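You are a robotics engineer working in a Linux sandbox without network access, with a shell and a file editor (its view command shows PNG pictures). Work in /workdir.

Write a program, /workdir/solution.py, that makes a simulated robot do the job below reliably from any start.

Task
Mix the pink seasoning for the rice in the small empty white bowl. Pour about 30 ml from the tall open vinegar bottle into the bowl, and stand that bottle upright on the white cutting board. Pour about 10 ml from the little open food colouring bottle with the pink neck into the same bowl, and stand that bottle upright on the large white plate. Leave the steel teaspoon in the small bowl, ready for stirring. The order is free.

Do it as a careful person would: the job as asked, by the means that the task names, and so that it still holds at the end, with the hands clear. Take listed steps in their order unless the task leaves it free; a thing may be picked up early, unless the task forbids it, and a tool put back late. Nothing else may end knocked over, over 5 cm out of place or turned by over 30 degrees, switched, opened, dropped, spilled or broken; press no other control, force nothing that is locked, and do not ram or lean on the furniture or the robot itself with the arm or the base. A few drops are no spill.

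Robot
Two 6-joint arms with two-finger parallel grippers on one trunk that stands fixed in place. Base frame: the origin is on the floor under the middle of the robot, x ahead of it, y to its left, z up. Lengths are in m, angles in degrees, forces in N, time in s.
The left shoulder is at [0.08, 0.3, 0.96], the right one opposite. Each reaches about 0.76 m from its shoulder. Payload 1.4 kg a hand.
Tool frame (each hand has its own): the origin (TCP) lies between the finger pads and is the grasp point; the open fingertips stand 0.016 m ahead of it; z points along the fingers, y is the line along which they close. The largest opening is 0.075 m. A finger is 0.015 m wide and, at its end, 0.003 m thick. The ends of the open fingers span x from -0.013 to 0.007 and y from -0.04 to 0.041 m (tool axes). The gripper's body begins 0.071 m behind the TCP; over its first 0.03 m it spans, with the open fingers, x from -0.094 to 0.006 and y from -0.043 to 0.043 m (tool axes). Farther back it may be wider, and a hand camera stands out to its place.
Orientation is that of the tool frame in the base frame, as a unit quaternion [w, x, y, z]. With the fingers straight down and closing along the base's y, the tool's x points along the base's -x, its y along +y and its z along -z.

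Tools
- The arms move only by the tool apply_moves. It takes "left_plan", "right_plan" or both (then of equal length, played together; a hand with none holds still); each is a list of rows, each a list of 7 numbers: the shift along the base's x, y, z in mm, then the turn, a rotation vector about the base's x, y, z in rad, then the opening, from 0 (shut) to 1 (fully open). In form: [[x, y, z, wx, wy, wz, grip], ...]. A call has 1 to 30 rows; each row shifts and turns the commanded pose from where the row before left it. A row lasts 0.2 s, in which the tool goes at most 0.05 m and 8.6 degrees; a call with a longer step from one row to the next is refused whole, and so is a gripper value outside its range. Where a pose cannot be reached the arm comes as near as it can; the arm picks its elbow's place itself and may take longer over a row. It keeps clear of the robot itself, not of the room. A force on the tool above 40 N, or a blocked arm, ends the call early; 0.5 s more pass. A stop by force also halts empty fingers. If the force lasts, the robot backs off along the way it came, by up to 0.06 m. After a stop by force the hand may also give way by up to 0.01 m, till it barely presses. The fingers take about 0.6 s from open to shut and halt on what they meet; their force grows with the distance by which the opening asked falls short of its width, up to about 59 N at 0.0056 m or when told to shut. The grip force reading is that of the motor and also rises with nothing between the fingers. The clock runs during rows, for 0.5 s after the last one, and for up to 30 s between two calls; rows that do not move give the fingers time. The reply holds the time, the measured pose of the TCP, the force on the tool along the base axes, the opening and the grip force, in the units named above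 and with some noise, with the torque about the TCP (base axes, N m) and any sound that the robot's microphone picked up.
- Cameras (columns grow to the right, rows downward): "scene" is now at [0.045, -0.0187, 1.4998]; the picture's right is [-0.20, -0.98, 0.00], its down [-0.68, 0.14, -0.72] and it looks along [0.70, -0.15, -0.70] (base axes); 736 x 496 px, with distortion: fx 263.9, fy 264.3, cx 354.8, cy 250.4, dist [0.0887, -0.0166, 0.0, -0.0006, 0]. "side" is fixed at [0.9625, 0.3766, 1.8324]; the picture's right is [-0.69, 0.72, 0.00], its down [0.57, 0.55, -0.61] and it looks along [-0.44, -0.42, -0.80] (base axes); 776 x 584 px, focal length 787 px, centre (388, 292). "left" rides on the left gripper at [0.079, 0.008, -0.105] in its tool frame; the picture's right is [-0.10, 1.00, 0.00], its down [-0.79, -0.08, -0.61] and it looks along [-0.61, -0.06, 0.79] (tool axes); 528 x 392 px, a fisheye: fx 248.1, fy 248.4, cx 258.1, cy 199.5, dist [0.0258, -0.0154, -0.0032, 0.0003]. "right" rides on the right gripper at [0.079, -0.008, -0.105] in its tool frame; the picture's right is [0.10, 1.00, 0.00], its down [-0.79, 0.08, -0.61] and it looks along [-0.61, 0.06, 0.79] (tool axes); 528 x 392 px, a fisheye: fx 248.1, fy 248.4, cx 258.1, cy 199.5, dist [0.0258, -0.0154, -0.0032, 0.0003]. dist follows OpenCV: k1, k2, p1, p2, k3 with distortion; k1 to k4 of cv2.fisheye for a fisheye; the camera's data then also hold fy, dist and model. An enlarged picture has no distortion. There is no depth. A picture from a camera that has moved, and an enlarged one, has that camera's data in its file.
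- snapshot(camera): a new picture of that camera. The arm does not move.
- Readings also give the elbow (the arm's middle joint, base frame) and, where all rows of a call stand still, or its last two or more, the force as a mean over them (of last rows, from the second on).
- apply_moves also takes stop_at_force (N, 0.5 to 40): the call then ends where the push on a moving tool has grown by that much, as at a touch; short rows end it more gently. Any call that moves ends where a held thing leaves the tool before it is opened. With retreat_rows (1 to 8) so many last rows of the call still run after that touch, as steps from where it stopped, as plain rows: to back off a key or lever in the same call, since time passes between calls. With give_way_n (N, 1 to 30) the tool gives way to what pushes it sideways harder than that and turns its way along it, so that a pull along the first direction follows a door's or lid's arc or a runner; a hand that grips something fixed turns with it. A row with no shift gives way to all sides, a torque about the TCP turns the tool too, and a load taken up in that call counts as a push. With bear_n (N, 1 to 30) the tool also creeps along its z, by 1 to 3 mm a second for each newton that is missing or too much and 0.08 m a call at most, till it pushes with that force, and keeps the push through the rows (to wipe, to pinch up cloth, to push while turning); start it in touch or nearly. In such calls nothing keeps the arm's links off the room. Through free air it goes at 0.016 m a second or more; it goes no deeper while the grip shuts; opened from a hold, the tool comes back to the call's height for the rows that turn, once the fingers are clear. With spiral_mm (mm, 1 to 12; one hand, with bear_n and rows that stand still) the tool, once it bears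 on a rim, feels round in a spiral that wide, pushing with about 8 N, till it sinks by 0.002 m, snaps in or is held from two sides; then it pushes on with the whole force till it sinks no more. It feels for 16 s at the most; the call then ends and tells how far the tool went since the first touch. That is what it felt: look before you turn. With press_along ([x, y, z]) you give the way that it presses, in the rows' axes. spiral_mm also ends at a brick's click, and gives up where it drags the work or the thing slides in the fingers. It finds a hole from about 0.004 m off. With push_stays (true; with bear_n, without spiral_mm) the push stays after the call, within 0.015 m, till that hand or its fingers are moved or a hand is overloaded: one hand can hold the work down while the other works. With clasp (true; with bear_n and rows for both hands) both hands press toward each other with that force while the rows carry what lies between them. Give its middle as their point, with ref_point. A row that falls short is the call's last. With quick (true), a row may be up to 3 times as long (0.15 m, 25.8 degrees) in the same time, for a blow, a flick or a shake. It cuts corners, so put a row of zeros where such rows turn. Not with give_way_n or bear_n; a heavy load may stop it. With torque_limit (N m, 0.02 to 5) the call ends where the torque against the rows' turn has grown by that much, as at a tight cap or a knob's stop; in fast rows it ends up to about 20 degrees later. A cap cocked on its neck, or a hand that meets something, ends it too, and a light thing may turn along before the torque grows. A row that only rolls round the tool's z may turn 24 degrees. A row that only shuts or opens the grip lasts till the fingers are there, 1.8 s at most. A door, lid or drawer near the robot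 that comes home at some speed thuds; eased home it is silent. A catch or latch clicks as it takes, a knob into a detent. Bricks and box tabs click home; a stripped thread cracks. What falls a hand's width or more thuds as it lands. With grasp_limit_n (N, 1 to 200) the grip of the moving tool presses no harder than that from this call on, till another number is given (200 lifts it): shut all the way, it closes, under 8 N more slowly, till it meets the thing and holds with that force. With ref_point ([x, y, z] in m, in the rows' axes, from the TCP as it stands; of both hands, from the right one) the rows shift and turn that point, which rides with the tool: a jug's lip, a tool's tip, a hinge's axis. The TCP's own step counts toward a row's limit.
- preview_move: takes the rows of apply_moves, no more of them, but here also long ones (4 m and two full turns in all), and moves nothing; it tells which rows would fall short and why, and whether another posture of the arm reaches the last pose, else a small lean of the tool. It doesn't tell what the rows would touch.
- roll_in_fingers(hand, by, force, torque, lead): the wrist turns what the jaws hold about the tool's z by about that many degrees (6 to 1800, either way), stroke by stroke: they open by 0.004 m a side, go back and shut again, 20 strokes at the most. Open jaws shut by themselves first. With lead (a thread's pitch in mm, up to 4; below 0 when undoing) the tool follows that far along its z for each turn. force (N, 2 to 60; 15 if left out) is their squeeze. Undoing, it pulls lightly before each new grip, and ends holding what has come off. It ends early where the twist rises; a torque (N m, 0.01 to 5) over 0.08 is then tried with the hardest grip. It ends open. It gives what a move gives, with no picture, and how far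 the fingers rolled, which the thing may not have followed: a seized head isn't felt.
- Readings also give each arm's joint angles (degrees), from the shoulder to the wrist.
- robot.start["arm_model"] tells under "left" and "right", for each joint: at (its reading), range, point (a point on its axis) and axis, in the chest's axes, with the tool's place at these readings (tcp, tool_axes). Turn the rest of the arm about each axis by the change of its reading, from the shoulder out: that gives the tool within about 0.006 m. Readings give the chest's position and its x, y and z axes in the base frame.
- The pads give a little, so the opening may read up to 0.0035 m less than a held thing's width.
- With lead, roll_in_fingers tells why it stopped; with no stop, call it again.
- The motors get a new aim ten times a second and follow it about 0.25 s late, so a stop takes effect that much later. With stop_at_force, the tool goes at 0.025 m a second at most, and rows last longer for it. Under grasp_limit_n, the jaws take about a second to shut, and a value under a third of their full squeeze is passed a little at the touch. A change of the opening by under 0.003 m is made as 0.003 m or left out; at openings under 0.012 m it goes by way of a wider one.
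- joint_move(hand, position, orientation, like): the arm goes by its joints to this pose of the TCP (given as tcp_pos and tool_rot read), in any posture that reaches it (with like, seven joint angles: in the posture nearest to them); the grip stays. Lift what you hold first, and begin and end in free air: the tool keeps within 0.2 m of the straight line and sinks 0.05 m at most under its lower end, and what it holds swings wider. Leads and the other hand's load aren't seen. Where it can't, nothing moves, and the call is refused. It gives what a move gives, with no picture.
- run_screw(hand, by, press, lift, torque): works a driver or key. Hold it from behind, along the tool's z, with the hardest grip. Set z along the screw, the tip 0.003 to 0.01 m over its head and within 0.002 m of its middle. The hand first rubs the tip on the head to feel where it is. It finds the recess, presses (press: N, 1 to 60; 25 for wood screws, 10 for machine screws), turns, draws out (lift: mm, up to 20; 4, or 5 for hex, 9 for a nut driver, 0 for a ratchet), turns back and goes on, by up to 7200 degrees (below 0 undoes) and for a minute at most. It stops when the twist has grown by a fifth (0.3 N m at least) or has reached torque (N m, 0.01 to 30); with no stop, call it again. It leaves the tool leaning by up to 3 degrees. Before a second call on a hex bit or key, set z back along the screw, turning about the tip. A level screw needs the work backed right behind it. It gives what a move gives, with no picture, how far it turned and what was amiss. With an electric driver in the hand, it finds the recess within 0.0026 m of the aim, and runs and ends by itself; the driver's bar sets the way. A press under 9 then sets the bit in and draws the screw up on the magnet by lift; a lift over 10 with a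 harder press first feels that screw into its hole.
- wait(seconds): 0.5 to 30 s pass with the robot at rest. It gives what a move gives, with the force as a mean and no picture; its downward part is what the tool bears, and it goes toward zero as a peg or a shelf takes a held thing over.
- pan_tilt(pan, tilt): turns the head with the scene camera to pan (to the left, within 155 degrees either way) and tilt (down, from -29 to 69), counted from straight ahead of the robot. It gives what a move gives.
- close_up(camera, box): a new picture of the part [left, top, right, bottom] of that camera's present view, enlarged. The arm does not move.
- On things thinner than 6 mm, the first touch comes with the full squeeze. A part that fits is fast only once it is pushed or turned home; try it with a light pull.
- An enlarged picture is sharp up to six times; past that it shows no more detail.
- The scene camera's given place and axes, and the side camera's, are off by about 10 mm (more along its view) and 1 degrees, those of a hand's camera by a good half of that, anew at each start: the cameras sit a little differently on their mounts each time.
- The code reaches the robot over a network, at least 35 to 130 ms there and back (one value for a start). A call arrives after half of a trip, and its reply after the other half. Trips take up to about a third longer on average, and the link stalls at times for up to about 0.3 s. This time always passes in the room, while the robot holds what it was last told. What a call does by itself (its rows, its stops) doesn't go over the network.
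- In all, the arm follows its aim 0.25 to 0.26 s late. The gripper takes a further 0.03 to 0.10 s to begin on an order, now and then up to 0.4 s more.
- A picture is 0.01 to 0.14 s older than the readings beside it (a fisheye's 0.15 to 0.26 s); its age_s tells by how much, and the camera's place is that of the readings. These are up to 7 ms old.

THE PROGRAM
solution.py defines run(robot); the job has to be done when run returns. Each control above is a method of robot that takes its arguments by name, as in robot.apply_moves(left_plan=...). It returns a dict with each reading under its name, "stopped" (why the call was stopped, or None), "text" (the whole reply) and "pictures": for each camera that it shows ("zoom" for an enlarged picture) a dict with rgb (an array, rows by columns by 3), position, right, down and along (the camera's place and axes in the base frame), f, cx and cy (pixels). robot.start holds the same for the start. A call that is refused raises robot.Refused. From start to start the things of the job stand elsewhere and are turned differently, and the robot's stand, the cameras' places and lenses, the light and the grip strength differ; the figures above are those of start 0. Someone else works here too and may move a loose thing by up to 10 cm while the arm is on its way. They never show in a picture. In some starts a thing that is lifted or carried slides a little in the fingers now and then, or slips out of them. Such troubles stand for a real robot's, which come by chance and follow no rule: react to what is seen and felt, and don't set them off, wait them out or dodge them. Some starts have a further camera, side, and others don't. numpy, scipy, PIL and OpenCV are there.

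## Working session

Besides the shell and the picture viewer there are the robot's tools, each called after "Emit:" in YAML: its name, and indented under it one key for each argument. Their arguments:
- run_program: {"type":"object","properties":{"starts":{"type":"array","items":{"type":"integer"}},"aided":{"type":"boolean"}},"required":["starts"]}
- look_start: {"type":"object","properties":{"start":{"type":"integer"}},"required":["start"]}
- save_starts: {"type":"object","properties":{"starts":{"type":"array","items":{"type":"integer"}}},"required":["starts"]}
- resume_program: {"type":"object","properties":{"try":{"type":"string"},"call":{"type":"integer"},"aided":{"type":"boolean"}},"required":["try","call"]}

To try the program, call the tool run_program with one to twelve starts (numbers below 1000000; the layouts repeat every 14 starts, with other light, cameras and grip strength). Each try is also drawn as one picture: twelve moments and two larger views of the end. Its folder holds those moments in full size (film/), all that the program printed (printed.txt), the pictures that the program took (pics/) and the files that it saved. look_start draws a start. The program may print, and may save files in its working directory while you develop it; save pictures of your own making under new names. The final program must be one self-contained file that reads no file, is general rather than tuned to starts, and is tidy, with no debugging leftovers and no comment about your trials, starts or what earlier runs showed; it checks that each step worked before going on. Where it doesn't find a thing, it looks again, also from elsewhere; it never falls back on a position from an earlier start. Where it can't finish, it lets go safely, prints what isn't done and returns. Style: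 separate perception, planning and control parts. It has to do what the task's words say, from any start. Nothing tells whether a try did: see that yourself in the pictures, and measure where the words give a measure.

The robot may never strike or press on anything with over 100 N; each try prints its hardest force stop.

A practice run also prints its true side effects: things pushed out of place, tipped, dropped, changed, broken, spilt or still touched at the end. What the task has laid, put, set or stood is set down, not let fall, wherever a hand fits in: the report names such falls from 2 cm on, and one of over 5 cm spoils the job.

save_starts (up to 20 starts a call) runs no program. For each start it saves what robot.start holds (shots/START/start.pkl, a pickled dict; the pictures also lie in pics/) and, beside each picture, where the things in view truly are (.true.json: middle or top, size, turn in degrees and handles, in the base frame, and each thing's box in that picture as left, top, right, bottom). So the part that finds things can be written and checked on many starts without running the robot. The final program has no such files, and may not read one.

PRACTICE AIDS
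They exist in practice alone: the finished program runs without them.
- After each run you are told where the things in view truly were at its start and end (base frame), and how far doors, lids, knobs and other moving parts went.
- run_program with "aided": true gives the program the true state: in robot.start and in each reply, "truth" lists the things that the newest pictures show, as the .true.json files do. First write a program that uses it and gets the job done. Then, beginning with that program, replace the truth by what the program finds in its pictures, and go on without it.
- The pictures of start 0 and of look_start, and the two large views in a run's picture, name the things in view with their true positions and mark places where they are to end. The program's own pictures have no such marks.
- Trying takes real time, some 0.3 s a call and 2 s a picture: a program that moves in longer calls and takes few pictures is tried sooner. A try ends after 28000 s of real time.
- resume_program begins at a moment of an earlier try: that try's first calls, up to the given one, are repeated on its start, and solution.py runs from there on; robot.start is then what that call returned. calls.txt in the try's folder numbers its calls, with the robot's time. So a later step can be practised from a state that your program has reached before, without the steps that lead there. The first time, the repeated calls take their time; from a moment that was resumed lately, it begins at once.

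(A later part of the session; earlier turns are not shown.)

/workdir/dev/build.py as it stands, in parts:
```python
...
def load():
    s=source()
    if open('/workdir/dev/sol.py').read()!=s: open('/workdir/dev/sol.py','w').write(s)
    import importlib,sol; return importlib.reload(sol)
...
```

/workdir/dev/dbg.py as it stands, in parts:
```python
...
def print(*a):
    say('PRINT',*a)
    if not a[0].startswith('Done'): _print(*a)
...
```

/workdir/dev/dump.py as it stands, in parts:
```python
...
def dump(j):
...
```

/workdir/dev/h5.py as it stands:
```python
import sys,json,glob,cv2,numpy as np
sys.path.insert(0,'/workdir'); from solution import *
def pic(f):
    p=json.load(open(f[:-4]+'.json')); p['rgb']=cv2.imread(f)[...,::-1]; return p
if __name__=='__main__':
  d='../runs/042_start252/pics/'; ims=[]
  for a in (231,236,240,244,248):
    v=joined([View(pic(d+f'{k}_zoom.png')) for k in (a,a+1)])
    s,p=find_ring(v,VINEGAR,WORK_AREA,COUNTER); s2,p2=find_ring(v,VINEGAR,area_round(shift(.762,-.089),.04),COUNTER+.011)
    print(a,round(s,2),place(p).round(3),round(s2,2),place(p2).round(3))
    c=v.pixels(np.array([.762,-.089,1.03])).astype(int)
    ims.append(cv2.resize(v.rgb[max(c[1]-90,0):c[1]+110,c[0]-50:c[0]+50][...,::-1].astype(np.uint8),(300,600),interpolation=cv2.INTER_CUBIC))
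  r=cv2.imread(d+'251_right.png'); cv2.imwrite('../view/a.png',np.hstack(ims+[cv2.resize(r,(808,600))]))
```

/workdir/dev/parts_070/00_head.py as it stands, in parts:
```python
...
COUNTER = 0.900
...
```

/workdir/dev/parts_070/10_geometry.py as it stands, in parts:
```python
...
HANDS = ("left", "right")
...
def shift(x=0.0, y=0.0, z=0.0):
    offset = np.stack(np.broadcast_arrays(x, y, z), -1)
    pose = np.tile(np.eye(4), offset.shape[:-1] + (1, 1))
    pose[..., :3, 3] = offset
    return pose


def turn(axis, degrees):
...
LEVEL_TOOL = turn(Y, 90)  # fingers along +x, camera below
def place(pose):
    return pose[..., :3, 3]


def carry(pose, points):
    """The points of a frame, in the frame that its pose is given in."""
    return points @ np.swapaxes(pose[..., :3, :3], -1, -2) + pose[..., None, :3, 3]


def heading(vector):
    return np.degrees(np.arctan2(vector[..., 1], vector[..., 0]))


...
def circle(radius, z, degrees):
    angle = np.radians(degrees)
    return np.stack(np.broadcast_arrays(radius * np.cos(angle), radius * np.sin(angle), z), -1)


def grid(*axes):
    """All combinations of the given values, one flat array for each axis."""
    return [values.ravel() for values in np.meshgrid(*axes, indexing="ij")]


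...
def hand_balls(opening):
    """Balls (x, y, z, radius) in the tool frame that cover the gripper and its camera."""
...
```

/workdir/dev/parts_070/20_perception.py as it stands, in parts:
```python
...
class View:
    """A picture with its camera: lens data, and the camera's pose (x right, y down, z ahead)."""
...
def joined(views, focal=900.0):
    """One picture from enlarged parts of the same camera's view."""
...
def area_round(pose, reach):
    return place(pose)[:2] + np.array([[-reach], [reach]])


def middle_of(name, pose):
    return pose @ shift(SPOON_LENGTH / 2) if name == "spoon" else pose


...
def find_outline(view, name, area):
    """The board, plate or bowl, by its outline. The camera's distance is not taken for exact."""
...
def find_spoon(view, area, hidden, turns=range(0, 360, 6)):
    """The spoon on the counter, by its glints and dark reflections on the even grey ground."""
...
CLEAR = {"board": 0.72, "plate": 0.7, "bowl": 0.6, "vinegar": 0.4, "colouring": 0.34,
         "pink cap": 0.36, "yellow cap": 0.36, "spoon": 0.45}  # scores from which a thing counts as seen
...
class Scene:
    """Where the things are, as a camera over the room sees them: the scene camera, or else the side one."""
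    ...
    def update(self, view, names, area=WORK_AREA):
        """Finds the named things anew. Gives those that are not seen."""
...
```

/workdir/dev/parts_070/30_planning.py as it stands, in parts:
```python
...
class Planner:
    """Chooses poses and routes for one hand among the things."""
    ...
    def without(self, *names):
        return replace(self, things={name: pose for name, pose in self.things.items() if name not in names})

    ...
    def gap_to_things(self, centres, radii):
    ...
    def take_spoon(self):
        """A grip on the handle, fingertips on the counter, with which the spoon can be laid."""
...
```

```bash
cd /workdir/dev; cat parts/20_perception.py | sed -n 1,400p
```

```text
# ======================================================================================
# Perception
# ======================================================================================

class View:
    """A picture with its camera: lens data, and the camera's pose (x right, y down, z ahead)."""

    def __init__(self, picture, pose=None):
        self.picture = picture
        self.rgb = np.asarray(picture["rgb"], np.float32)
        self.focal = np.array([picture["f"], picture.get("fy", picture["f"])], float)
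        self.centre = np.array([picture["cx"], picture["cy"]], float)
        self.pose = self.given_pose(picture) if pose is None else pose

    @staticmethod
    def given_pose(picture):
        pose = shift(*picture["position"])
        axes = np.array([picture["right"], picture["down"], picture["along"]], float)
        pose[:3, :3] = Rotation.from_matrix(axes.T).as_matrix()
        return pose

    def pixels(self, points):
        local = (points - place(self.pose)) @ self.pose[:3, :3]
        aside, ahead = local[..., :2], local[..., 2:]
        k = self.picture.get("dist")
        if self.picture.get("model") == "fisheye":
            out = np.maximum(norm(aside, axis=-1, keepdims=True), 1e-9)
            angle = np.arctan2(out, ahead)
            flat = aside / out * angle * np.polyval([*k[::-1], 1], angle ** 2)
        else:
            flat = aside / np.maximum(ahead, 1e-3)
            if k is not None:
                flat = flat * np.polyval([k[4], k[1], k[0], 1], (flat ** 2).sum(-1, keepdims=True))
        return flat * self.focal + self.centre

    def shows(self, pixels):
        return ((pixels > 1) & (pixels < np.subtract(self.rgb.shape[1::-1], 2))).all(-1)

    def sample(self, image, points):
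        """The values of an image of this view at the given points of the room."""
        pixels = self.pixels(points)
        return map_coordinates(image, (pixels[..., 1], pixels[..., 0]), order=1, mode="nearest")

    def box_round(self, points):
        """The box round these points, cut to the picture."""
        pixels = self.pixels(points).reshape(-1, 2)
        size = np.array(self.rgb.shape[1::-1])
        low = np.clip(pixels.min(0), 0, size - 24)
        return [int(value) for value in (*low, *np.clip(pixels.max(0), low + 24, size))]


def joined(views, focal=900.0):
    """One picture from enlarged parts of the same camera's view."""
    corners = np.array([(np.array([(0, 0), view.rgb.shape[1::-1]]) - view.centre) / view.focal for view in views])
    low, high = corners[:, 0].min(0) * focal, corners[:, 1].max(0) * focal
    size = tuple(int(value) for value in high - low)
    total = np.zeros((*size[::-1], 4), np.float32)
    for view in views:
        scale = focal / view.focal
        matrix = np.c_[np.diag(scale), -low - view.centre * scale]
        inside = np.pad(np.ones(np.subtract(view.rgb.shape[:2], 2), np.float32), 1)
        weight = cv2.distanceTransform(inside.astype(np.uint8), cv2.DIST_L1, 3)[..., None]
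        total += cv2.warpAffine(np.concatenate([view.rgb * weight, weight], -1), matrix, size)
    rgb = total[..., :3] / np.maximum(total[..., 3:], 1e-3)
    return View({"rgb": rgb, "f": focal, "cx": -low[0], "cy": -low[1]}, views[0].pose)


# ---- general tools: find a shape roughly in a plan view, then fit its lines exactly ----

def brightness(view):
    return np.log(view.rgb.mean(-1) + 10)


def tint(view, absorbed):
    """How much darker one colour channel is than both others: green for pink, blue for yellow."""
    others = np.delete(view.rgb, absorbed, -1).min(-1)
    return np.log((others + 30) / (view.rgb[..., absorbed] + 30))


def best_of(matches):
    return max(matches, key=lambda match: match[0])


def blurred(image, cells):
    return cv2.GaussianBlur(image, (0, 0), cells)


class PlanView:
    """What a camera sees on one level, laid out as a map of a part of the counter."""

    def __init__(self, view, z, area, margin, cell):
        self.cell = cell
        x, y = (np.arange(low - margin, high + margin, cell) for low, high in area.T)
        self.points = np.stack(np.broadcast_arrays(x[:, None], y, z), -1)
        self.searched = ((self.points[..., :2] >= area[0]) & (self.points[..., :2] <= area[1])).all(-1)
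        self.pixels = view.pixels(self.points).astype(np.float32)
        self.inside = view.shows(self.pixels)

    def of(self, image):
        return cv2.remap(image, self.pixels, None, cv2.INTER_LINEAR, borderMode=cv2.BORDER_REPLICATE)

    def best_match(self, evidence, parts, turns=(0,)):
        """The score and pose at which the weakest part of a shape fits best.

        A part is two sets of points: where there should be evidence, and where there should not.
        """
        half = int(max(norm(points, axis=1).max() for part in parts for points in part) / self.cell) + 2
        evidence = evidence.astype(np.float32)
        best = -np.inf, None
        for angle in turns:
            score = np.where(self.searched, np.inf, -1)
            for part in parts:
                kernel = np.zeros((2 * half + 1,) * 2, np.float32)
                for points, sign in zip(part, (1, -1)):
                    cells = np.rint(carry(turn(Z, angle), points)[:, :2] / self.cell).astype(int) + half
                    np.add.at(kernel, tuple(cells.T), sign / len(points))
                score = np.minimum(score, cv2.filter2D(evidence, -1, kernel, borderType=cv2.BORDER_CONSTANT))
            index = np.unravel_index(score.argmax(), score.shape)
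            if score[index] > best[0]:
                best = score[index], shift(*self.points[index][:2], COUNTER) @ turn(Z, angle)
        return best


@dataclass
class Lines:
    """Lines on a thing, in its frame: points and their directions.

    With a width they are stripes brighter than both sides; without, edges brighter on the left.
    """
    points: np.ndarray
    directions: np.ndarray
    width: float = 0.0
    contrast: float = 0.02

    @staticmethod
    def arcs(radius, z, degrees, *look):
        return Lines(circle(radius, z, degrees), circle(1, 0, degrees + 90), *look)


def trace(view, images, lines, pose, reach):
    """Looks across each point of the lines: where the line truly is, its normal, and if it was found.

    At each point the image counts in which the line is clearest.
    """
    points = carry(pose, lines.points)
    pixels = view.pixels(points)
    along = view.pixels(points + 1e-4 * lines.directions @ pose[:3, :3].T) - pixels
    scale = norm(view.pixels(points + 1e-4 * view.pose[:3, 1]) - pixels, axis=-1, keepdims=True) / 1e-4
    normals = along[:, ::-1] * [-1, 1] / norm(along, axis=-1, keepdims=True) * scale
    step = 0.0002
    side = max(int(lines.width / step), 4)
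    offsets = np.arange(-int(reach / step) - side, int(reach / step) + side + 1) * step
    across = pixels[:, None] + normals[:, None] * offsets[:, None]
    values = [map_coordinates(image, (across[..., 1], across[..., 0]), order=1, mode="nearest") for image in images]
    values = gaussian_filter1d(values, side / 3)
    before, middle, after = values[..., :-2 * side], values[..., side:-side], values[..., 2 * side:]
    response = (middle - np.maximum(before, after) if lines.width else before - after).max(0)
    offsets = offsets[side:-side]
    best = (response * (1 - 0.4 * (offsets / reach) ** 2)).argmax(1)
    near = np.abs(offsets - offsets[best, None]) < side * step
    peak = np.maximum(response - 0.6 * response[np.arange(len(best)), best, None], 0) * near + 1e-12
    offset = (peak * offsets).sum(1) / peak.sum(1)
    found = (response[np.arange(len(best)), best] > lines.contrast) & view.shows(pixels)
    return pixels + normals * offset[:, None], normals / scale ** 2, found


def nudged(pose, change):
    """The pose shifted (m) and turned (degrees) in its own frame."""
    return pose @ stepped(np.eye(4), change[:3], np.radians(change[3:]))


def robust_fit(misses, values, noise, outlier):
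    """Values that make the misses small. Each value is expected within about 1 of zero."""
    unit = np.eye(len(values))
    for _ in range(6):
        miss = misses(values)
        slopes = np.array([(misses(values + 1e-4 * step) - miss) / 1e-4 for step in unit])
        weighted = slopes / (1 + (miss / outlier) ** 2) ** 2 / noise ** 2
        values = values - np.linalg.solve(weighted @ slopes.T + unit, weighted @ miss + values)
    return values


def fit_lines(view, images, lines_at, start, spread, reaches, expected=None):
    """Fits a thing's pose to its lines. Gives the pose and, line by line, which points were seen.

    The spread tells how far each of the six freedoms may plausibly lie from the expected pose.
    """
    expected = start if expected is None else expected
    move, spin = step_between(np.eye(4), inv(expected) @ start)
    spread = np.asarray(spread, float)
    change = np.r_[move, np.degrees(spin)] / np.maximum(spread, 1e-9) * (spread > 0)
    for reach in reaches:
        pose = nudged(expected, change * spread)
        traces = [(lines.points, *trace(view, images, lines, pose, reach)) for lines in lines_at(pose)]
        points, targets, normals, found = (np.concatenate(column) for column in zip(*traces))

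        def misses(values):
            pixels = view.pixels(carry(nudged(expected, values * spread), points))
            return ((pixels - targets) * normals).sum(-1) * found

        change = robust_fit(misses, change, 0.0004, reach / 2)
    seen = found & (np.abs(misses(change)) < reaches[-1] / 2)
    return nudged(expected, change * spread), np.split(seen, np.cumsum([len(part[0]) for part in traces])[:-1])


# ---- the things, as the scene camera sees them ----

WORK_AREA = np.array([(0.30, -0.55), (0.80, 0.55)])
FARTHER = {"board": 0.1, "vinegar": 0.12}  # how far behind that area a thing may seem to be
ROUND = np.arange(0, 360, 10)


def area_round(pose, reach):
    return place(pose)[:2] + np.array([[-reach], [reach]])


def middle_of(name, pose):
    return pose @ shift(SPOON_LENGTH / 2) if name == "spoon" else pose


def end_for_end(spoon):
    return spoon @ shift(SPOON_LENGTH) @ turn(Z, 180)


def rim_lines(radius, z):
    return Lines.arcs(radius, z, np.arange(0, 360, 4.0))


def board_lines():
    x, y = BOARD_SIZE / 2
    part = np.linspace(-0.85, 0.85, 24)
    sides = [(turn(Z, angle), out, long) for angle, out, long in ((0, x, y), (90, y, x), (180, x, y), (270, y, x))]
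    points = [carry(side, place(shift(out, part * long, BOARD_TOP))) for side, out, long in sides]
    return Lines(np.concatenate(points), np.repeat([side[:3, 1] for side, _, _ in sides], len(part), 0))


OUTLINES = {"bowl": rim_lines(BOWL_RADIUS, BOWL_RIM), "plate": rim_lines(PLATE_RADIUS, PLATE_RIM),
            "board": board_lines()}


def outline(name, eye, pose):
    """The edge of the board, plate or bowl; of the bowl also its body, as far as it stands out below the rim."""
    eye, lines = carry(inv(pose), eye[None])[0], [OUTLINES[name]]
    for radius, z, slopes in BOWL_BENDS if name == "bowl" else ():
        limits = np.arccos(np.clip((radius + np.multiply(slopes, eye[2] - z)) / norm(eye[:2]), -1, 1))
        arc = np.degrees(np.linspace(*limits, 8))
        lines.append(Lines.arcs(radius, z, heading(eye) + np.r_[arc, -arc]))
    return lines


def whiteness(view, name):
    """Images that set a white thing off from its ground; the bowl is a little blue as well."""
    light, blue = brightness(view), np.log((view.rgb[..., 2] + 10) / (view.rgb[..., 0] + 10))
    return [light, light + 2 * blue] if name == "bowl" else [light]


def fit_outline(view, name, pose, spread, reaches):
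    """How much of an outline is seen close to a pose, and where exactly."""
    pose, seen = fit_lines(view, whiteness(view, name), lambda pose: outline(name, place(view.pose), pose),
                           pose, spread, reaches)
    return np.concatenate(seen).mean(), pose


def on_counter(view, name, pose):
    """The pose on the counter that lies on the same line of sight."""
    height = OUTLINES[name].points[0, 2]
    eye, sight = place(view.pose), place(pose @ shift(z=height)) - place(view.pose)
    middle = eye + sight * (COUNTER + height - eye[2]) / sight[2]
    return shift(*middle[:2], COUNTER) @ turn(Z, heading(pose[:3, 0]))


def find_outline(view, name, area):
    """The board, plate or bowl, by its outline. The camera's distance is not taken for exact."""
    lines, lights = OUTLINES[name], whiteness(view, name)
    size, height = norm(lines.points[0, :2]), lines.points[0, 2]
    fits = []
    for nearer in (-0.036, -0.018, 0.0, 0.018, 0.036):
        plan = PlanView(view, COUNTER + height + nearer, area, size + 0.05, 0.001 + size / 45)
        inward = np.cross([0, 0, 1], lines.directions) * 1.5 * plan.cell
        for light in lights:
            relief = blurred(plan.of(light), 0.8) - blurred(plan.of(light), 3)
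            pose = plan.best_match(np.tanh(relief / 0.025), [(lines.points + inward, lines.points - inward)],
                                   np.arange(-90, 90, 2.5) if name == "board" else (0,))[1]
            fits.append(fit_outline(view, name, shift(z=nearer) @ pose, (0.03, 0.03, 0.02, 0, 0, 10),
                                    (4 * plan.cell, 0.006, 0.004 if name == "bowl" else 0.006)))
    seen, pose = best_of(fits)
    return seen, on_counter(view, name, pose)


def find_ring(view, bottle, area, foot):
    """An upright bottle with its foot at the given height, by its neck ring."""
    radius, height = bottle.ring
    plan = PlanView(view, foot + height, area, 0.03, 0.001)
    colour = blurred(plan.of(tint(view, bottle.absorbs)), 0.8)
    thin = cv2.morphologyEx(colour, cv2.MORPH_TOPHAT, np.ones((9, 9), np.uint8))
    beside = np.r_[circle(radius - 0.006, 0, ROUND), circle(radius + 0.006, 0, ROUND)]
    score, pose = plan.best_match(np.tanh(thin / 0.2), [(circle(radius, 0, ROUND), beside)])
    return score, shift(z=foot - COUNTER) @ pose


def find_cap(view, bottle, area, hidden):
    plan = PlanView(view, COUNTER + 0.012, area, 0.035, 0.002)
    colour = np.tanh(np.maximum(plan.of(tint(view, bottle.absorbs)), 0) / 0.4) * (plan.of(hidden) == 0)
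    top = np.r_[circle(0.4 * bottle.mouth, 0, ROUND), circle(bottle.mouth, 0, ROUND)]
    return plan.best_match(colour, [(top, circle(bottle.mouth + 0.016, 0, ROUND))])


def spoon_parts():
    """Both flanks of the scoop, the handle and its end, about the middle of the spoon."""
    x, y = grid(np.arange(-0.016, SPOON_LENGTH + 0.018, 0.001), np.arange(-0.03, 0.0301, 0.001))
    scoop = (np.hypot((x - 0.022) / 0.022, y / 0.0145) - 1) * 0.0145
    handle = np.hypot(x - np.clip(x, 0.04, SPOON_LENGTH - 0.003), y) - 0.003
    clear = (np.minimum(scoop, handle) > 0.006) & (np.minimum(scoop, handle) < 0.014)
    parts = [((scoop < 0) & (side * y > 0.005), clear & (x < 0.065)) for side in (1, -1)]
    parts += [((handle < 0) & (x > 0.05), clear & (x > 0.05)),
              ((handle < 0) & (x > 0.11), clear & (x > SPOON_LENGTH))]
    points = place(shift(x - SPOON_LENGTH / 2, y))
    return [(points[on], points[off]) for on, off in parts]


def covered(view, things):
    """Where in the picture these things are."""
    mask = np.zeros(view.rgb.shape[:2], np.uint8)
    for name in things:
        points = (OUTLINES[name].points * 1.05 if name == "board" else
                  np.concatenate([circle(r + thickness + 0.002, z, ROUND) for _, z, r, thickness in BULK[name]]))
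        pixels = np.clip(view.pixels(carry(things[name], points)), -4000, 4000)
        cv2.fillConvexPoly(mask, cv2.convexHull(pixels.astype(np.int32)), 1)
    return mask


def find_spoon(view, area, hidden, turns=range(0, 360, 6)):
    """The spoon on the counter, by its glints and dark reflections on the even grey ground."""
    plan = PlanView(view, COUNTER + 0.006, area, SPOON_LENGTH / 2 + 0.02, 0.0015)
    light = plan.of(blurred(brightness(view), 0.5))
    glitter = np.sqrt(blurred((blurred(light, 0.5) - blurred(light, 1.6)) ** 2, 1))
    ground = np.log(cv2.medianBlur(plan.of(view.rgb).astype(np.uint8), 31) + 10.0)
    ground -= np.median(ground[plan.searched & plan.inside], 0)
    bare = (np.ptp(ground, axis=-1) < 0.1) & (ground.mean(-1) > -0.6) & (plan.of(hidden) == 0) & plan.inside
    glitter /= np.clip(5 * np.median(glitter[plan.searched]), 0.015, 0.04)
    score, pose = plan.best_match(np.where(bare, np.tanh(glitter), 0.35), spoon_parts(), turns)
    return score, pose @ shift(-SPOON_LENGTH / 2)


def scoop_is_missing(view, spoon):
    """Tells whether even, light counter is seen where the flanks of the spoon's scoop should be."""
    flanks = carry(middle_of("spoon", spoon), np.concatenate([on for on, _ in spoon_parts()[:2]]) + (0, 0, 0.006))
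    in_sight, image = view.shows(view.pixels(flanks)), brightness(view)
    if in_sight.mean() < 0.5:
        return False
    light = view.sample(image, flanks[in_sight])
    return np.abs(light - np.median(light)).mean() < 0.025 and np.median(light) > np.median(image) - 0.4


def refit_outline(view, name, pose, free=False):
    """Follows an outline from a known pose. If free, distance and tilt are fitted too,
    which takes out the camera's own error."""
    spread = (0.02, 0.02, 0.02, 0.7, 0.7, 0) if free else (0.005, 0.005, 0.001, 0, 0, 1)
    return fit_outline(view, name, pose, spread, (0.006, 0.003, 0.0015 if name == "bowl" else 0.003))


def pool_covered(view, bowl, volume):
    """The part of the dark pool's middle in which something bright is seen."""
    shore = np.interp(volume, *BOWL_SCALE.T[::-1])
    level, green = np.interp(shore, *BOWL_INSIDE.T) + 0.003, view.rgb[..., 1]
    x, y = grid(*[np.arange(-shore, shore, 0.001)] * 2)
    points = place(shift(x, y, level))[np.hypot(x, y) < shore - 0.0055]
    eye = carry(inv(bowl), place(view.pose)[None])[0]
    at_rim = points + (eye - points) * (BOWL_RIM - level) / (eye[2] - level)
    in_sight = points[norm(at_rim[:, :2], axis=-1) < BOWL_RADIUS - 0.008]
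    wall = np.median(view.sample(green, carry(bowl, circle(*BOWL_INSIDE[-1], ROUND))))
    return (view.sample(green, carry(bowl, in_sight)) > 0.45 * wall).mean()


def pool_volume(view, bowl):
    """The coloured liquid in the bowl, from how far it reaches up the far and side walls. None if unclear.

    Its middle may mirror a lamp, but along the shore it stays dark.
    """
    angles = heading(place(bowl) - place(view.pose)) + np.arange(-110, 111, 4)
    radii = np.arange(0.008, BOWL_INSIDE[-1, 0], 0.0001)
    walls = circle(radii, np.interp(radii, *BOWL_INSIDE.T), angles[:, None])
    green = gaussian_filter1d(view.sample(view.rgb[..., 1], carry(bowl, walls)), 2, axis=1)
    profile = np.median(green, 0) / np.percentile(green, 85)
    dark = np.flatnonzero((profile < 0.5) & (radii < 0.042))
    if not dark.size or radii[dark[-1]] < 0.01:
        return 0.0
    near = np.abs(radii - radii[dark[-1] + np.argmax(profile[dark[-1]:] > 0.5)]) < 0.004
    shores = []
    for line in green[:, near]:
        steepest = (line[10:] - line[:-10]).argmax() + 5
        darkest = line[:steepest].argmin()
        dry = line[steepest:steepest + 30].max()
        shores.append(radii[near][darkest + np.argmax(line[darkest:] > 0.9 * line[darkest] + 0.1 * dry)])
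    across = circle(1, 0, angles)[:, :2]

    def misses(values):
        return np.median(shores) + 0.01 * values[0] + 0.0005 * across @ values[1:] - shores

    values = robust_fit(misses, np.zeros(3), 0.001, 0.0015)
```

```bash
cd /workdir/dev; cat parts/20_perception.py | sed -n 400,700p
```

```text
    values = robust_fit(misses, np.zeros(3), 0.001, 0.0015)
    if profile.max() < 0.5 or (np.abs(misses(values)) < 0.001).mean() < 0.4:
        return None
    return np.interp(np.median(shores) + 0.01 * values[0], *BOWL_SCALE.T)


# ---- the things, as a hand camera sees them; poses are in the tool frame ----

PALM_EDGE = -0.057  # the palm cuts off the view where it crosses the tool's z axis behind this


def fingertips(views):
    """Pixels of both fingertips in each of two pictures that differ only in the opening."""
    first, second = (blurred(brightness(view), 1) for view in views)
    change = first - second - np.median(first - second)
    tips = []
    for darker in (-change, change):
        mask = (darker > 0.3 * np.percentile(darker, 98)).astype(np.uint8)
        mask = cv2.morphologyEx(mask, cv2.MORPH_OPEN, np.ones((3, 3), np.uint8))
        _, labels, stats, _ = cv2.connectedComponentsWithStats(mask)
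        parts = sorted((top, k) for k, (_, top, _, _, size) in enumerate(stats) if k and size > mask.size / 300)
        tips += sorted((np.nonzero(labels[top:top + 5] == k)[1].mean(), top) for top, k in parts[:2])
    return np.array(tips, float)


def camera_mount(views, widths, nominal):
    """Where the camera truly sits on the hand, from where it sees the fingertips. None if unclear."""
    seen = fingertips(views)
    tips = np.array([(0.006, side * (width / 2 + 0.0017), 0.0155) for width in widths for side in (-1, 1)])
    spread = np.array([0.007, 0.007, 0.007, 0.7, 0.7, 0.7])
    if seen.shape != (4, 2):
        return None

    def misses(values):
        return (View(views[0].picture, nudged(nominal, values * spread)).pixels(tips) - seen).ravel()

    values = robust_fit(misses, np.zeros(6), 1.0, 100)
    return nudged(nominal, values * spread) if np.abs(misses(values)).max() < 3 and norm(values) < 5 else None


def fingers_in(view, opening):
    """Where in the picture the fingers are."""
    mask = np.zeros(view.rgb.shape[:2], np.uint8)
    x, out, z = np.array([(0.008, -0.002, 0.018), (0.008, 0.006, 0.018), (0.008, -0.002, -0.05),
                          (0.008, 0.03, -0.05), (-0.09, -0.002, -0.05), (-0.05, -0.002, -0.03)]).T
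    for side in (1, -1):
        pixels = view.pixels(place(shift(x, side * (opening / 2 + out), z)))
        cv2.fillConvexPoly(mask, cv2.convexHull(pixels.astype(np.int32)), 1)
    return cv2.dilate(mask, np.ones((int(0.04 * view.focal[0]) | 1,) * 2, np.uint8))


def bottle_lines(bottle, eye, pose):
    """Arcs of the label's two stripes and the neck ring, and the stripes' ends at the outline.

    They are given about the middle of the upper stripe, which is near where the bottle is gripped.
    Where the palm hides the near side of the ring, its far side is taken.
    """
    local = carry(inv(pose), eye[None])[0]
    low, ring = np.subtract((bottle.stripes[0], bottle.ring[1]), bottle.stripes[1])
    span = np.degrees(np.arccos(min(bottle.radius / norm(local[:2]), 0.9))) * np.array([-1, 1])
    facing = heading(local) + np.linspace(*(0.85 * span), 24)
    sight = place(pose @ shift(*circle(bottle.ring[0], ring, heading(local)))) - eye
    behind_palm = sight[0] < 0 and eye[2] - sight[2] * eye[0] / sight[0] < PALM_EDGE
    arcs = [Lines.arcs(bottle.radius, z, facing, 0.003, 0.03) for z in (low, 0)]
    arcs.append(Lines.arcs(bottle.ring[0], ring, facing + 180 * behind_palm, 0.003, 0.03))
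    ends = [Lines(circle(bottle.radius - 0.0014, z, heading(local) + span), np.array([(0, 0, 1), (0, 0, -1)]))
            for z in (low, 0)]
    return arcs + 4 * ends


def find_bottle(view, bottle, expected, held):
    """How well a bottle's two clearest arcs are seen near where it is expected, and its pose."""
    expected, eye = expected @ shift(z=bottle.stripes[1]), place(view.pose)
    per_mm = 0.001 * view.focal[0] / norm(place(expected) - eye)
    colour = blurred(tint(view, bottle.absorbs), 0.5 * per_mm)
    thin = cv2.morphologyEx(colour, cv2.MORPH_TOPHAT, np.ones((int(9 * per_mm) | 1,) * 2, np.uint8))
    evidence = blurred(np.tanh(np.maximum(thin - 0.02, 0) / 0.08), 0.8 * per_mm)
    if held:
        x, z, pitch = grid(np.arange(-0.021, 0.022, 0.003), np.arange(-0.05, 0.051, 0.002), np.arange(-36, 37, 2))
        changes, spread = shift(x, 0, z) @ turn(Y, pitch), (0.012, 0.003, 0.03, 2, 15, 0)
    else:
        x, y, z, roll = grid(np.arange(-0.056, 0.057, 0.008), np.arange(-0.06, 0.061, 0.004),
                             np.arange(-0.044, 0.045, 0.002), (-4, 0, 4))
        changes, spread = shift(x, y, z) @ turn(X, roll), (0.03, 0.03, 0.03, 3, 3, 0)
    score = np.exp(-(norm(place(changes), axis=-1) / 0.1) ** 2 - (tilt(changes) / 80) ** 2)
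    for lines, floor in zip(bottle_lines(bottle, eye, expected), (0.1, 0.1, 0.4)):
        on, over, under = (carry(expected @ changes, lines.points[1::3] + (0, 0, up)) for up in (0, 0.004, -0.004))
        line = view.sample(evidence, on) - np.maximum(view.sample(evidence, over), view.sample(evidence, under))
        score *= floor + np.where(view.shows(view.pixels(on)), np.maximum(line, 0), 0.15).mean(-1)
    fits, ends = [], place(shift(z=np.array([-0.4, 0.4]) * bottle.height))
    for _ in range(8):
        start = changes[score.argmax()]
        score[norm(carry(changes, ends) - carry(start, ends), axis=-1).max(-1) < 0.008] = 0
        pose, seen = fit_lines(view, [colour], lambda pose: bottle_lines(bottle, eye, pose), expected @ start, spread,
                               (0.004, 0.003, 0.002, 0.0015), expected)
        arcs = np.mean(seen[:3], 1)
        unlikely = 0 if held else (tilt(inv(expected) @ pose) / 12) ** 2
        fits.append((arcs.sum() + np.median(arcs) + 0.5 * np.mean(seen[3:]) - unlikely, np.median(arcs), pose))
    _, seen, pose = best_of(fits)
    return seen, pose @ shift(z=-bottle.stripes[1])


# ---- the cameras ----

CLEAR = {"board": 0.72, "plate": 0.7, "bowl": 0.6, "vinegar": 0.4, "colouring": 0.34,
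         "pink cap": 0.36, "yellow cap": 0.36, "spoon": 0.45}  # scores from which a thing counts as seen
HEAD_POSES = ((0, 48), (16, 52), (-16, 52), (0, 42))


class Scene:
    """Where the things are, as a camera over the room sees them: the scene camera, or else the side one."""

    def __init__(self, link):
        self.link = link
        self.cameras = ["scene", "side"] if "side" in link.readings["pictures"] else ["scene"]
        self.things = {}
        self.offsets = {}    # from this camera's places to each hand's
        self.sightings = {}  # what a hand's camera has found and this one has yet to confirm
        self.scoop = None    # where a hand's camera has seen the spoon's scoop, which this one may mistake
        self.wide = self.exact_bowl = None

    def turn_head(self, pan, down):
        self.link.call("pan_tilt", pan=pan, tilt=down)
        self.wide, self.exact_bowl = View(self.link.snapshot(self.cameras[0])), None

    def change_camera(self):
        if len(self.cameras) > 1:
            self.cameras.reverse()
            self.offsets = {}
            self.turn_head(*HEAD_POSES[0])

    def offset(self, hand):
        """A hand that has not looked for itself yet goes by what the other has found."""
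        return self.offsets.get(hand, next(iter(self.offsets.values()), np.eye(4)))

    def for_hand(self, hand):
        return {name: self.offset(hand) @ pose for name, pose in self.things.items()}

    def agree(self, hand, name, pose):
        """Takes in that a hand's camera finds the thing at this pose.

        Well off its expected place it may have been moved, so this camera has to see it as well.
        """
        self.sightings[name] = hand, pose
        known = middle_of(name, self.things[name])
        if apart(middle_of(name, pose), self.offset(hand) @ known) > 0.015:
            score, now = self.find(self.overview(), name, area_round(known, 0.04))
            if score < CLEAR[name] or apart(middle_of(name, now), known) > 0.008:
                raise Setback(f"the {name} is not quite where it was expected")
        self.match_sighting(name)

    def match_sighting(self, name):
        if name in self.sightings:
            hand, pose = self.sightings.pop(name)
            self.offsets[hand] = shift(*place(middle_of(name, pose) - middle_of(name, self.things[name]))[:2])

    def support(self, pose):
        """What a bottle at this place stands on, and at which height."""
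        if apart(pose, self.things["plate"]) < PLATE_FLAT:
            return "plate", COUNTER + PLATE_TOP
        if on_board(self.things["board"], place(pose)[None], 0.02)[0]:
            return "board", COUNTER + BOARD_TOP
        return "counter", COUNTER

    def on_goal(self, bottle):
        return self.support(self.things[bottle.name])[0] == bottle.goal

    def enlarge(self, points):
        return View(self.link.close_up(self.cameras[0], self.wide.box_round(points)))

    def overview(self):
        halves = [[(0.31, a, COUNTER), (0.31, b, COUNTER), (0.96, a, COUNTER), (0.96, b, COUNTER),
                   (0.90, b, COUNTER + 0.21)] for a, b in ((0.52, -0.02), (0.02, -0.52))]
        return joined([self.enlarge(np.array(corners)) for corners in halves])

    def find(self, view, name, area):
        area = area + [(0, 0), (FARTHER.get(name, 0), 0)]
        if name in OUTLINES:
            return find_outline(view, name, area)
        if name in BOTTLES:
            pose = find_ring(view, BOTTLES[name], area, COUNTER)[1]
            foot = self.support(pose)[1] if {"plate", "board"} <= self.things.keys() else COUNTER
            return find_ring(view, BOTTLES[name], area_round(pose, 0.02), foot)
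        over = ("bowl", *BOTTLES) if name in CAPS else CLEAR.keys() - {"spoon"}
        hidden = covered(view, {other: self.things[other] for other in over if other in self.things})
        if name in CAPS:
            return find_cap(view, CAPS[name], area, hidden)
        score, pose = find_spoon(view, area, hidden)
        mistaken = self.scoop is not None and apart(end_for_end(pose), self.scoop) < 0.05
        return score, end_for_end(pose) if mistaken else pose

    def update(self, view, names, area=WORK_AREA):
        """Finds the named things anew. Gives those that are not seen."""
        unseen = []
        for name in names:
            score, pose = self.find(view, name, area)
            if score > CLEAR[name]:
                self.things[name] = pose
                self.match_sighting(name)
            else:
                unseen.append(name)
        return unseen

    def view_of(self, name):
        size = norm(OUTLINES[name].points[:, :2], axis=1).max() + 0.025
        return self.enlarge(carry(self.things[name], circle(size, np.array([[0], [0.06]]), ROUND)))

    def check_unmoved(self, name):
        """Makes sure that the board, plate or bowl is still in its place; a part of it may be hidden."""
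        view = self.view_of(name)
        seen, pose = refit_outline(view, name, self.things[name], free=True)
        if seen < 0.35 or apart(on_counter(view, name, pose), self.things[name]) > 0.012:
            raise Setback(f"the {name} is not seen where it was")

    def bowl_in_full_view(self):
        view = self.view_of("bowl")
        seen, self.exact_bowl = refit_outline(view, "bowl", self.things["bowl"], free=True)
        if seen < CLEAR["bowl"]:
            raise Setback("the bowl is not in clear view")
        return view

    def pool(self):
        """How much liquid is in the bowl, which has been seen in full view and must not have moved."""
        view = self.view_of("bowl")
        seen, bowl = refit_outline(view, "bowl", self.exact_bowl)
        if seen < 0.3 or apart(bowl, self.exact_bowl) > 0.005:
            raise Setback("the bowl is not seen where it was")
        return pool_volume(view, bowl)

    def spoon_in_bowl(self, volume):
        view = self.bowl_in_full_view()
        return 0.04 < pool_covered(view, self.exact_bowl, volume) < 0.8


class HandCamera:
    """The camera on an arm's hand."""

    def __init__(self, link, arm):
        self.link, self.arm = link, arm
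        picture = link.snapshot(arm.hand)
        self.wide = View(picture, inv(arm.reading()) @ View.given_pose(picture))

    def look(self, points=None):
        """A view in the tool frame: enlarged round the points, if they fill only a part of it."""
        box = None if points is None else self.wide.box_round(points)
        if box is None or box[3] - box[1] > 290:
            return View(self.link.snapshot(self.arm.hand), self.wide.pose)
        return View(self.link.close_up(self.arm.hand, box), self.wide.pose)

    def look_at_fingertips(self):
        return self.look(place(shift(*grid((-0.03, 0.03), (-0.065, 0.065), (-0.01, 0.03)))))

    def calibrate(self, views, widths):
        mount = camera_mount(views, widths, self.wide.pose)
        self.wide.pose = self.wide.pose if mount is None else mount
        return mount is not None

    def room_view(self, points=None):
        """A view in the base frame, and where the fingers are in it."""
        view = self.look(None if points is None else carry(inv(self.arm.pose()), points))
        return View(view.picture, self.arm.pose() @ view.pose), fingers_in(view, self.arm.width())

    def bottle(self, bottle, expected, held, margin=0.02):
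        """The bottle's pose in the tool frame."""
        for extra in (margin, margin + 0.018):
            side = bottle.radius + extra
            frame = place(shift(0, *grid((-side, side), (bottle.stripes[0] - extra, bottle.ring[1] + extra))))
            seen, pose = find_bottle(self.look(carry(expected, frame)), bottle, expected, held)
            if seen > 0.55:
                return pose
        raise Setback(f"the {self.arm.hand} hand's camera does not find the {bottle.name} bottle")

    def spoon(self, expected):
        """The pose of the spoon on the counter, in the base frame. None if it is not clearly seen."""
        around = place(shift(*grid((-0.04, SPOON_LENGTH + 0.05), (-0.06, 0.06))))
        view, hidden = self.room_view(carry(expected, around))
        area, turns = area_round(middle_of("spoon", expected), 0.045), heading(expected[:3, 0]) + np.arange(-18, 19, 2)
        other_score, other_way = find_spoon(view, area, hidden, turns + 180)
        score, pose = best_of([find_spoon(view, area, hidden, turns), (other_score - 0.1, other_way)])
        return pose if score > 0.38 else None
```

```bash
cd /workdir/dev; ls ../runs/070_start344/pics | head -20; cat > n1.py <<'E'
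from h5 import *
d='../runs/070_start344/pics/'
v=joined([View(pic(d+f'{k}_zoom.png')) for k in (267,268)])
class L: readings={'pictures':{}}
s=Scene(L()); print(s.update(v,list(CLEAR)))
for n,p in s.things.items(): print(n,place(p).round(4),round(heading(p[:3,0]),1))
print('bowl in spoon frame',place(inv(s.things['spoon'])@s.things['bowl']).round(4))
import pickle; pickle.dump(s.things,open('t344.pkl','wb'))
for hand in HANDS:
    P=Planner(hand,lambda p:p,s.things,place(v.pose))
    c,l=P.take_spoon()
    print(hand,c)
    if l:
        g=inv(l.hold); print(g.round(3),l.opening)
        tools=shift(z=np.array([0,.015,.03,.045,.06]))@s.things['spoon']@g
        b=hand_balls(l.opening)
        for t in tools:
            print(round(float(P.without('spoon').gap_to_things(carry(t,b[:,:3]),b[:,3])),4),end=' ')
        print()
for k in ('275_zoom','279_zoom','283_left'):
    w=View(pic(d+k+'.png'))
    print(k,place(w.pose).round(3),w.rgb.shape,w.focal)
    sc,sp=find_spoon(w,area_round(middle_of('spoon',s.things['spoon']),.045),np.zeros(w.rgb.shape[:2],np.uint8),heading(s.things['spoon'][:3,0])+np.arange(-18,19,2))
    print(' spoon',round(sc,2),place(sp).round(4),round(heading(sp[:3,0]),1))
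    sc,b=find_outline(w,'bowl',area_round(s.things['bowl'],.04))
    print(' bowl',round(sc,2),place(b).round(4),'rel',place(inv(sp)@b).round(4))
E
python3 n1.py
```

```text
000_left.json
000_left.png
000_right.json
000_right.png
000_scene.json
000_scene.png
000_side.json
000_side.png
007_left.json
007_left.png
011_zoom.json
011_zoom.png
015_zoom.json
015_zoom.png
016_right.json
016_right.png
020_zoom.json
020_zoom.png
024_zoom.json
024_zoom.png
[]
board [0.7599 0.0505 0.9   ] 2.2
plate [0.4641 0.3937 0.9   ] -3.0
bowl [ 0.523 -0.031  0.9  ] -30.7
vinegar [0.709 0.105 0.911] 0.0
colouring [0.47  0.39  0.906] 0.0
pink cap [0.589 0.391 0.9  ] 0.0
yellow cap [ 0.499 -0.327  0.9  ] 0.0
spoon [ 0.433  -0.0496  0.9   ] 60.0
bowl in spoon frame [ 0.0611 -0.0687  0.    ]
left 7.112380247443984
[[-0.998 -0.    -0.07   0.106]
 [ 0.015  0.978 -0.207  0.003]
 [ 0.068 -0.208 -0.976  0.016]
 [ 0.     0.     0.     1.   ]] 0.024
0.0064 0.0073 0.0066 0.0044 0.0078 
right 12.599166288139648
[[-0.94   0.     0.342  0.1  ]
 [-0.171  0.866 -0.47   0.008]
 [-0.296 -0.5   -0.814  0.013]
 [ 0.     0.     0.     1.   ]] 0.024
0.009 0.0084 0.0065 0.005 0.0113 
275_zoom [ 0.398 -0.056  1.09 ] (528, 528, 3) [415.2 415.2]
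 spoon 0.42 [ 0.4354 -0.0427  0.9   ] 52.0
 bowl 0.44 [ 0.5171 -0.0392  0.9   ] rel [ 0.0531 -0.0622  0.    ]
279_zoom [ 0.396 -0.055  1.114] (528, 528, 3) [442. 442.]
 spoon 0.5 [ 0.43   -0.0616  0.9   ] 60.0
 bowl 0.62 [ 0.5243 -0.0405  0.9   ] rel [ 0.0655 -0.0711  0.    ]
283_left [ 0.404 -0.03   1.03 ] (392, 528, 3) [248.1 248.4]
 spoon 0.36 [ 0.4289 -0.0605  0.9   ] 56.0
 bowl 0.61 [0.591  0.0165 0.9   ] rel [ 0.1545 -0.0914  0.    ]
```

```bash
cd /workdir/dev; nproc; cat sponly.py; cat build.py; cat ed.py; cat > n2.py <<'E'
from h5 import *
import pickle
T=pickle.load(open('t344.pkl','rb'))
rng=np.random.default_rng(0)
P=Planner('left',lambda p:p,{'bowl':shift(0,0,COUNTER)},None)
H=np.array([0,.015,.03,.045,.06,.075])
def study(sp,alongs,slant,z0,opening,leans):
    al,tw,pi,le=grid(alongs,(0,180),np.arange(46,111,8),leans)
    g=sp@shift(al)@turn(X,le)@turn(Z,tw)@turn(Y,pi)@LEVEL_TOOL@shift(z=-.016)
    away=heading(place(sp@shift(al)))
    off=circle(np.maximum(H-z0,0)*slant,H,away[:,None])
    t=shift(*np.moveaxis(off,-1,0))@g[:,None]
    b=hand_balls(opening)
    return P.gap_to_things(carry(t,b[:,:3]),b[:,3]).min(-1).max()*1000
A=(.072,.095,.105);B=(.06,.072,.095,.105,.12)
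for d in (.05,.06,.07,.08):
  for tang in (0.02,.04,.06,.07,.08,.09,.1,.12,.14):
    sp=shift(-tang,d,COUNTER)
    print(d,tang,*[f'{study(sp,*a):6.1f}' for a in ((A,0,0,.024,np.arange(-30,31,6)),(A,1,.015,.024,np.arange(-30,31,6)),(A,1,.015,.024,(-12,0,12)),(A,1,.03,.024,(-12,0,12)),(B,0,0,.024,(-12,0,12)),(B,1,.015,.024,(-12,0,12)),(B,1,.015,.036,(-12,0,12)))])
E
python3 n2.py
```

```text
2
def _run(s):
    s.persist(s.get_ready)
    def step():
        s.survey('spoon'); s.take_spoon(); return True
    s.persist(step)
Job.run=_run
def _sc(r,view,spoon):
    _LOG[-1].update(pose=view.pose,spoon=spoon,res=r); return f'{r:.3f}'
import glob,sys
def source(extra=()):
    s='\n\n\n'.join(open(f).read().strip('\n') for f in sorted(glob.glob('/workdir/dev/parts/*.py')))
    return s.rstrip()+'\n'+''.join('\n'+open('/workdir/dev/'+e).read() for e in extra)
def load():
    s=source()
    if open('/workdir/dev/sol.py').read()!=s: open('/workdir/dev/sol.py','w').write(s)
    import importlib,sol; return importlib.reload(sol)
if __name__=='__main__': open('/workdir/solution.py','w').write(source(sys.argv[1:]))
def sub(f,a,b):
    f={'h':'parts/00_head.py','g':'parts/10_geometry.py','v':'parts/20_perception.py','p':'parts/30_planning.py','c':'parts/40_control.py','j':'parts/50_job.py'}.get(f,f)
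    f='/workdir/dev/'+f; s=open(f).read(); assert s.count(a)>=1,(f,a); open(f,'w').write(s.replace(a,b))
import re
def between(f,a,b,new):
    f={'h':'parts/00_head.py','g':'parts/10_geometry.py','v':'parts/20_perception.py','p':'parts/30_planning.py','c':'parts/40_control.py','j':'parts/50_job.py'}.get(f,f)
    f='/workdir/dev/'+f; s=open(f).read(); i=s.index(a); j=s.index(b,i) if b else len(s); open(f,'w').write(s[:i]+new+s[j:])
0.05 0.02   30.3   36.3   35.2   32.4   43.5   49.0   48.0
0.05 0.04   12.3   19.0   17.8   14.7   24.9   30.9   28.9
0.05 0.06   -3.6    4.5    1.6   -1.8    7.3   14.0   11.0
0.05 0.07   -4.7   -2.9   -6.2   -5.1   -0.5    5.7    2.5
0.05 0.08   -4.4   -6.3   -7.5   -4.9   -4.7   -2.2   -5.7
0.05 0.09   -4.5   -6.3   -7.2   -5.0   -5.0   -7.2   -5.7
0.05 0.1   -4.5   -6.4   -7.2   -5.0   -5.0   -2.2   -5.9
0.05 0.12   -1.4    6.3    4.1    0.5    7.3   14.0   11.0
0.05 0.14   14.9   21.5   20.1   17.3   24.9   30.9   28.9
0.06 0.02   34.6   40.6   38.8   36.4   47.1   52.0   50.2
0.06 0.04   17.6   24.1   22.4   19.8   29.2   34.4   32.2
0.06 0.06    2.2    9.8    7.5    4.3   12.5   18.7   15.2
0.06 0.07   -3.9    4.4    0.5   -2.7    4.9   11.4    7.7
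0.06 0.08   -6.5   -1.3   -6.2   -7.2   -1.6    3.9   -0.2
0.06 0.09   -6.4   -4.8   -7.2   -6.7   -6.0   -3.0   -7.2
0.06 0.1   -6.3    0.4   -4.3   -7.3   -1.6    3.9   -0.2
0.06 0.12    4.4   11.7    9.8    6.5   12.5   18.7   15.2
0.06 0.14   20.1   26.4   24.7   22.2   29.2   34.4   32.2
0.07 0.02   39.8   45.6   43.5   41.2   51.4   56.1   53.6
0.07 0.04   23.7   29.9   28.0   25.4   34.3   39.4   36.1
0.07 0.06    9.6   16.5   14.3   11.2   18.5   24.5   20.5
0.07 0.07    3.6   11.0    7.9    4.9   11.4   17.8   13.7
0.07 0.08   -1.4    6.8    2.0   -0.8    5.1   11.0    6.5
0.07 0.09   -4.1    4.2   -1.5   -4.2   -0.1    4.8    0.1
0.07 0.1   -0.0    7.9    3.7    0.8    5.1   11.0    6.5
0.07 0.12   11.5   18.3   16.4   13.2   18.5   24.5   20.5
0.07 0.14   26.0   32.2   30.2   27.6   34.3   39.4   36.1
0.08 0.02   45.6   51.2   49.0   46.8   56.4   61.1   57.8
0.08 0.04   30.5   36.5   34.3   31.7   40.1   45.2   41.4
0.08 0.06   17.5   23.9   21.6   18.6   25.3   31.0   26.7
0.08 0.07   12.1   18.8   15.8   13.0   18.7   24.7   20.2
0.08 0.08    7.7   14.7   10.6    7.9   12.9   18.6   13.9
0.08 0.09    5.3   12.5    7.2    4.9    8.0   13.1    8.2
0.08 0.1    8.9   15.8   12.1    9.3   12.9   18.6   13.9
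0.08 0.12   19.3   25.6   23.4   20.5   25.3   31.0   26.7
0.08 0.14   32.6   38.6   36.4   33.9   40.1   45.2   41.4
```

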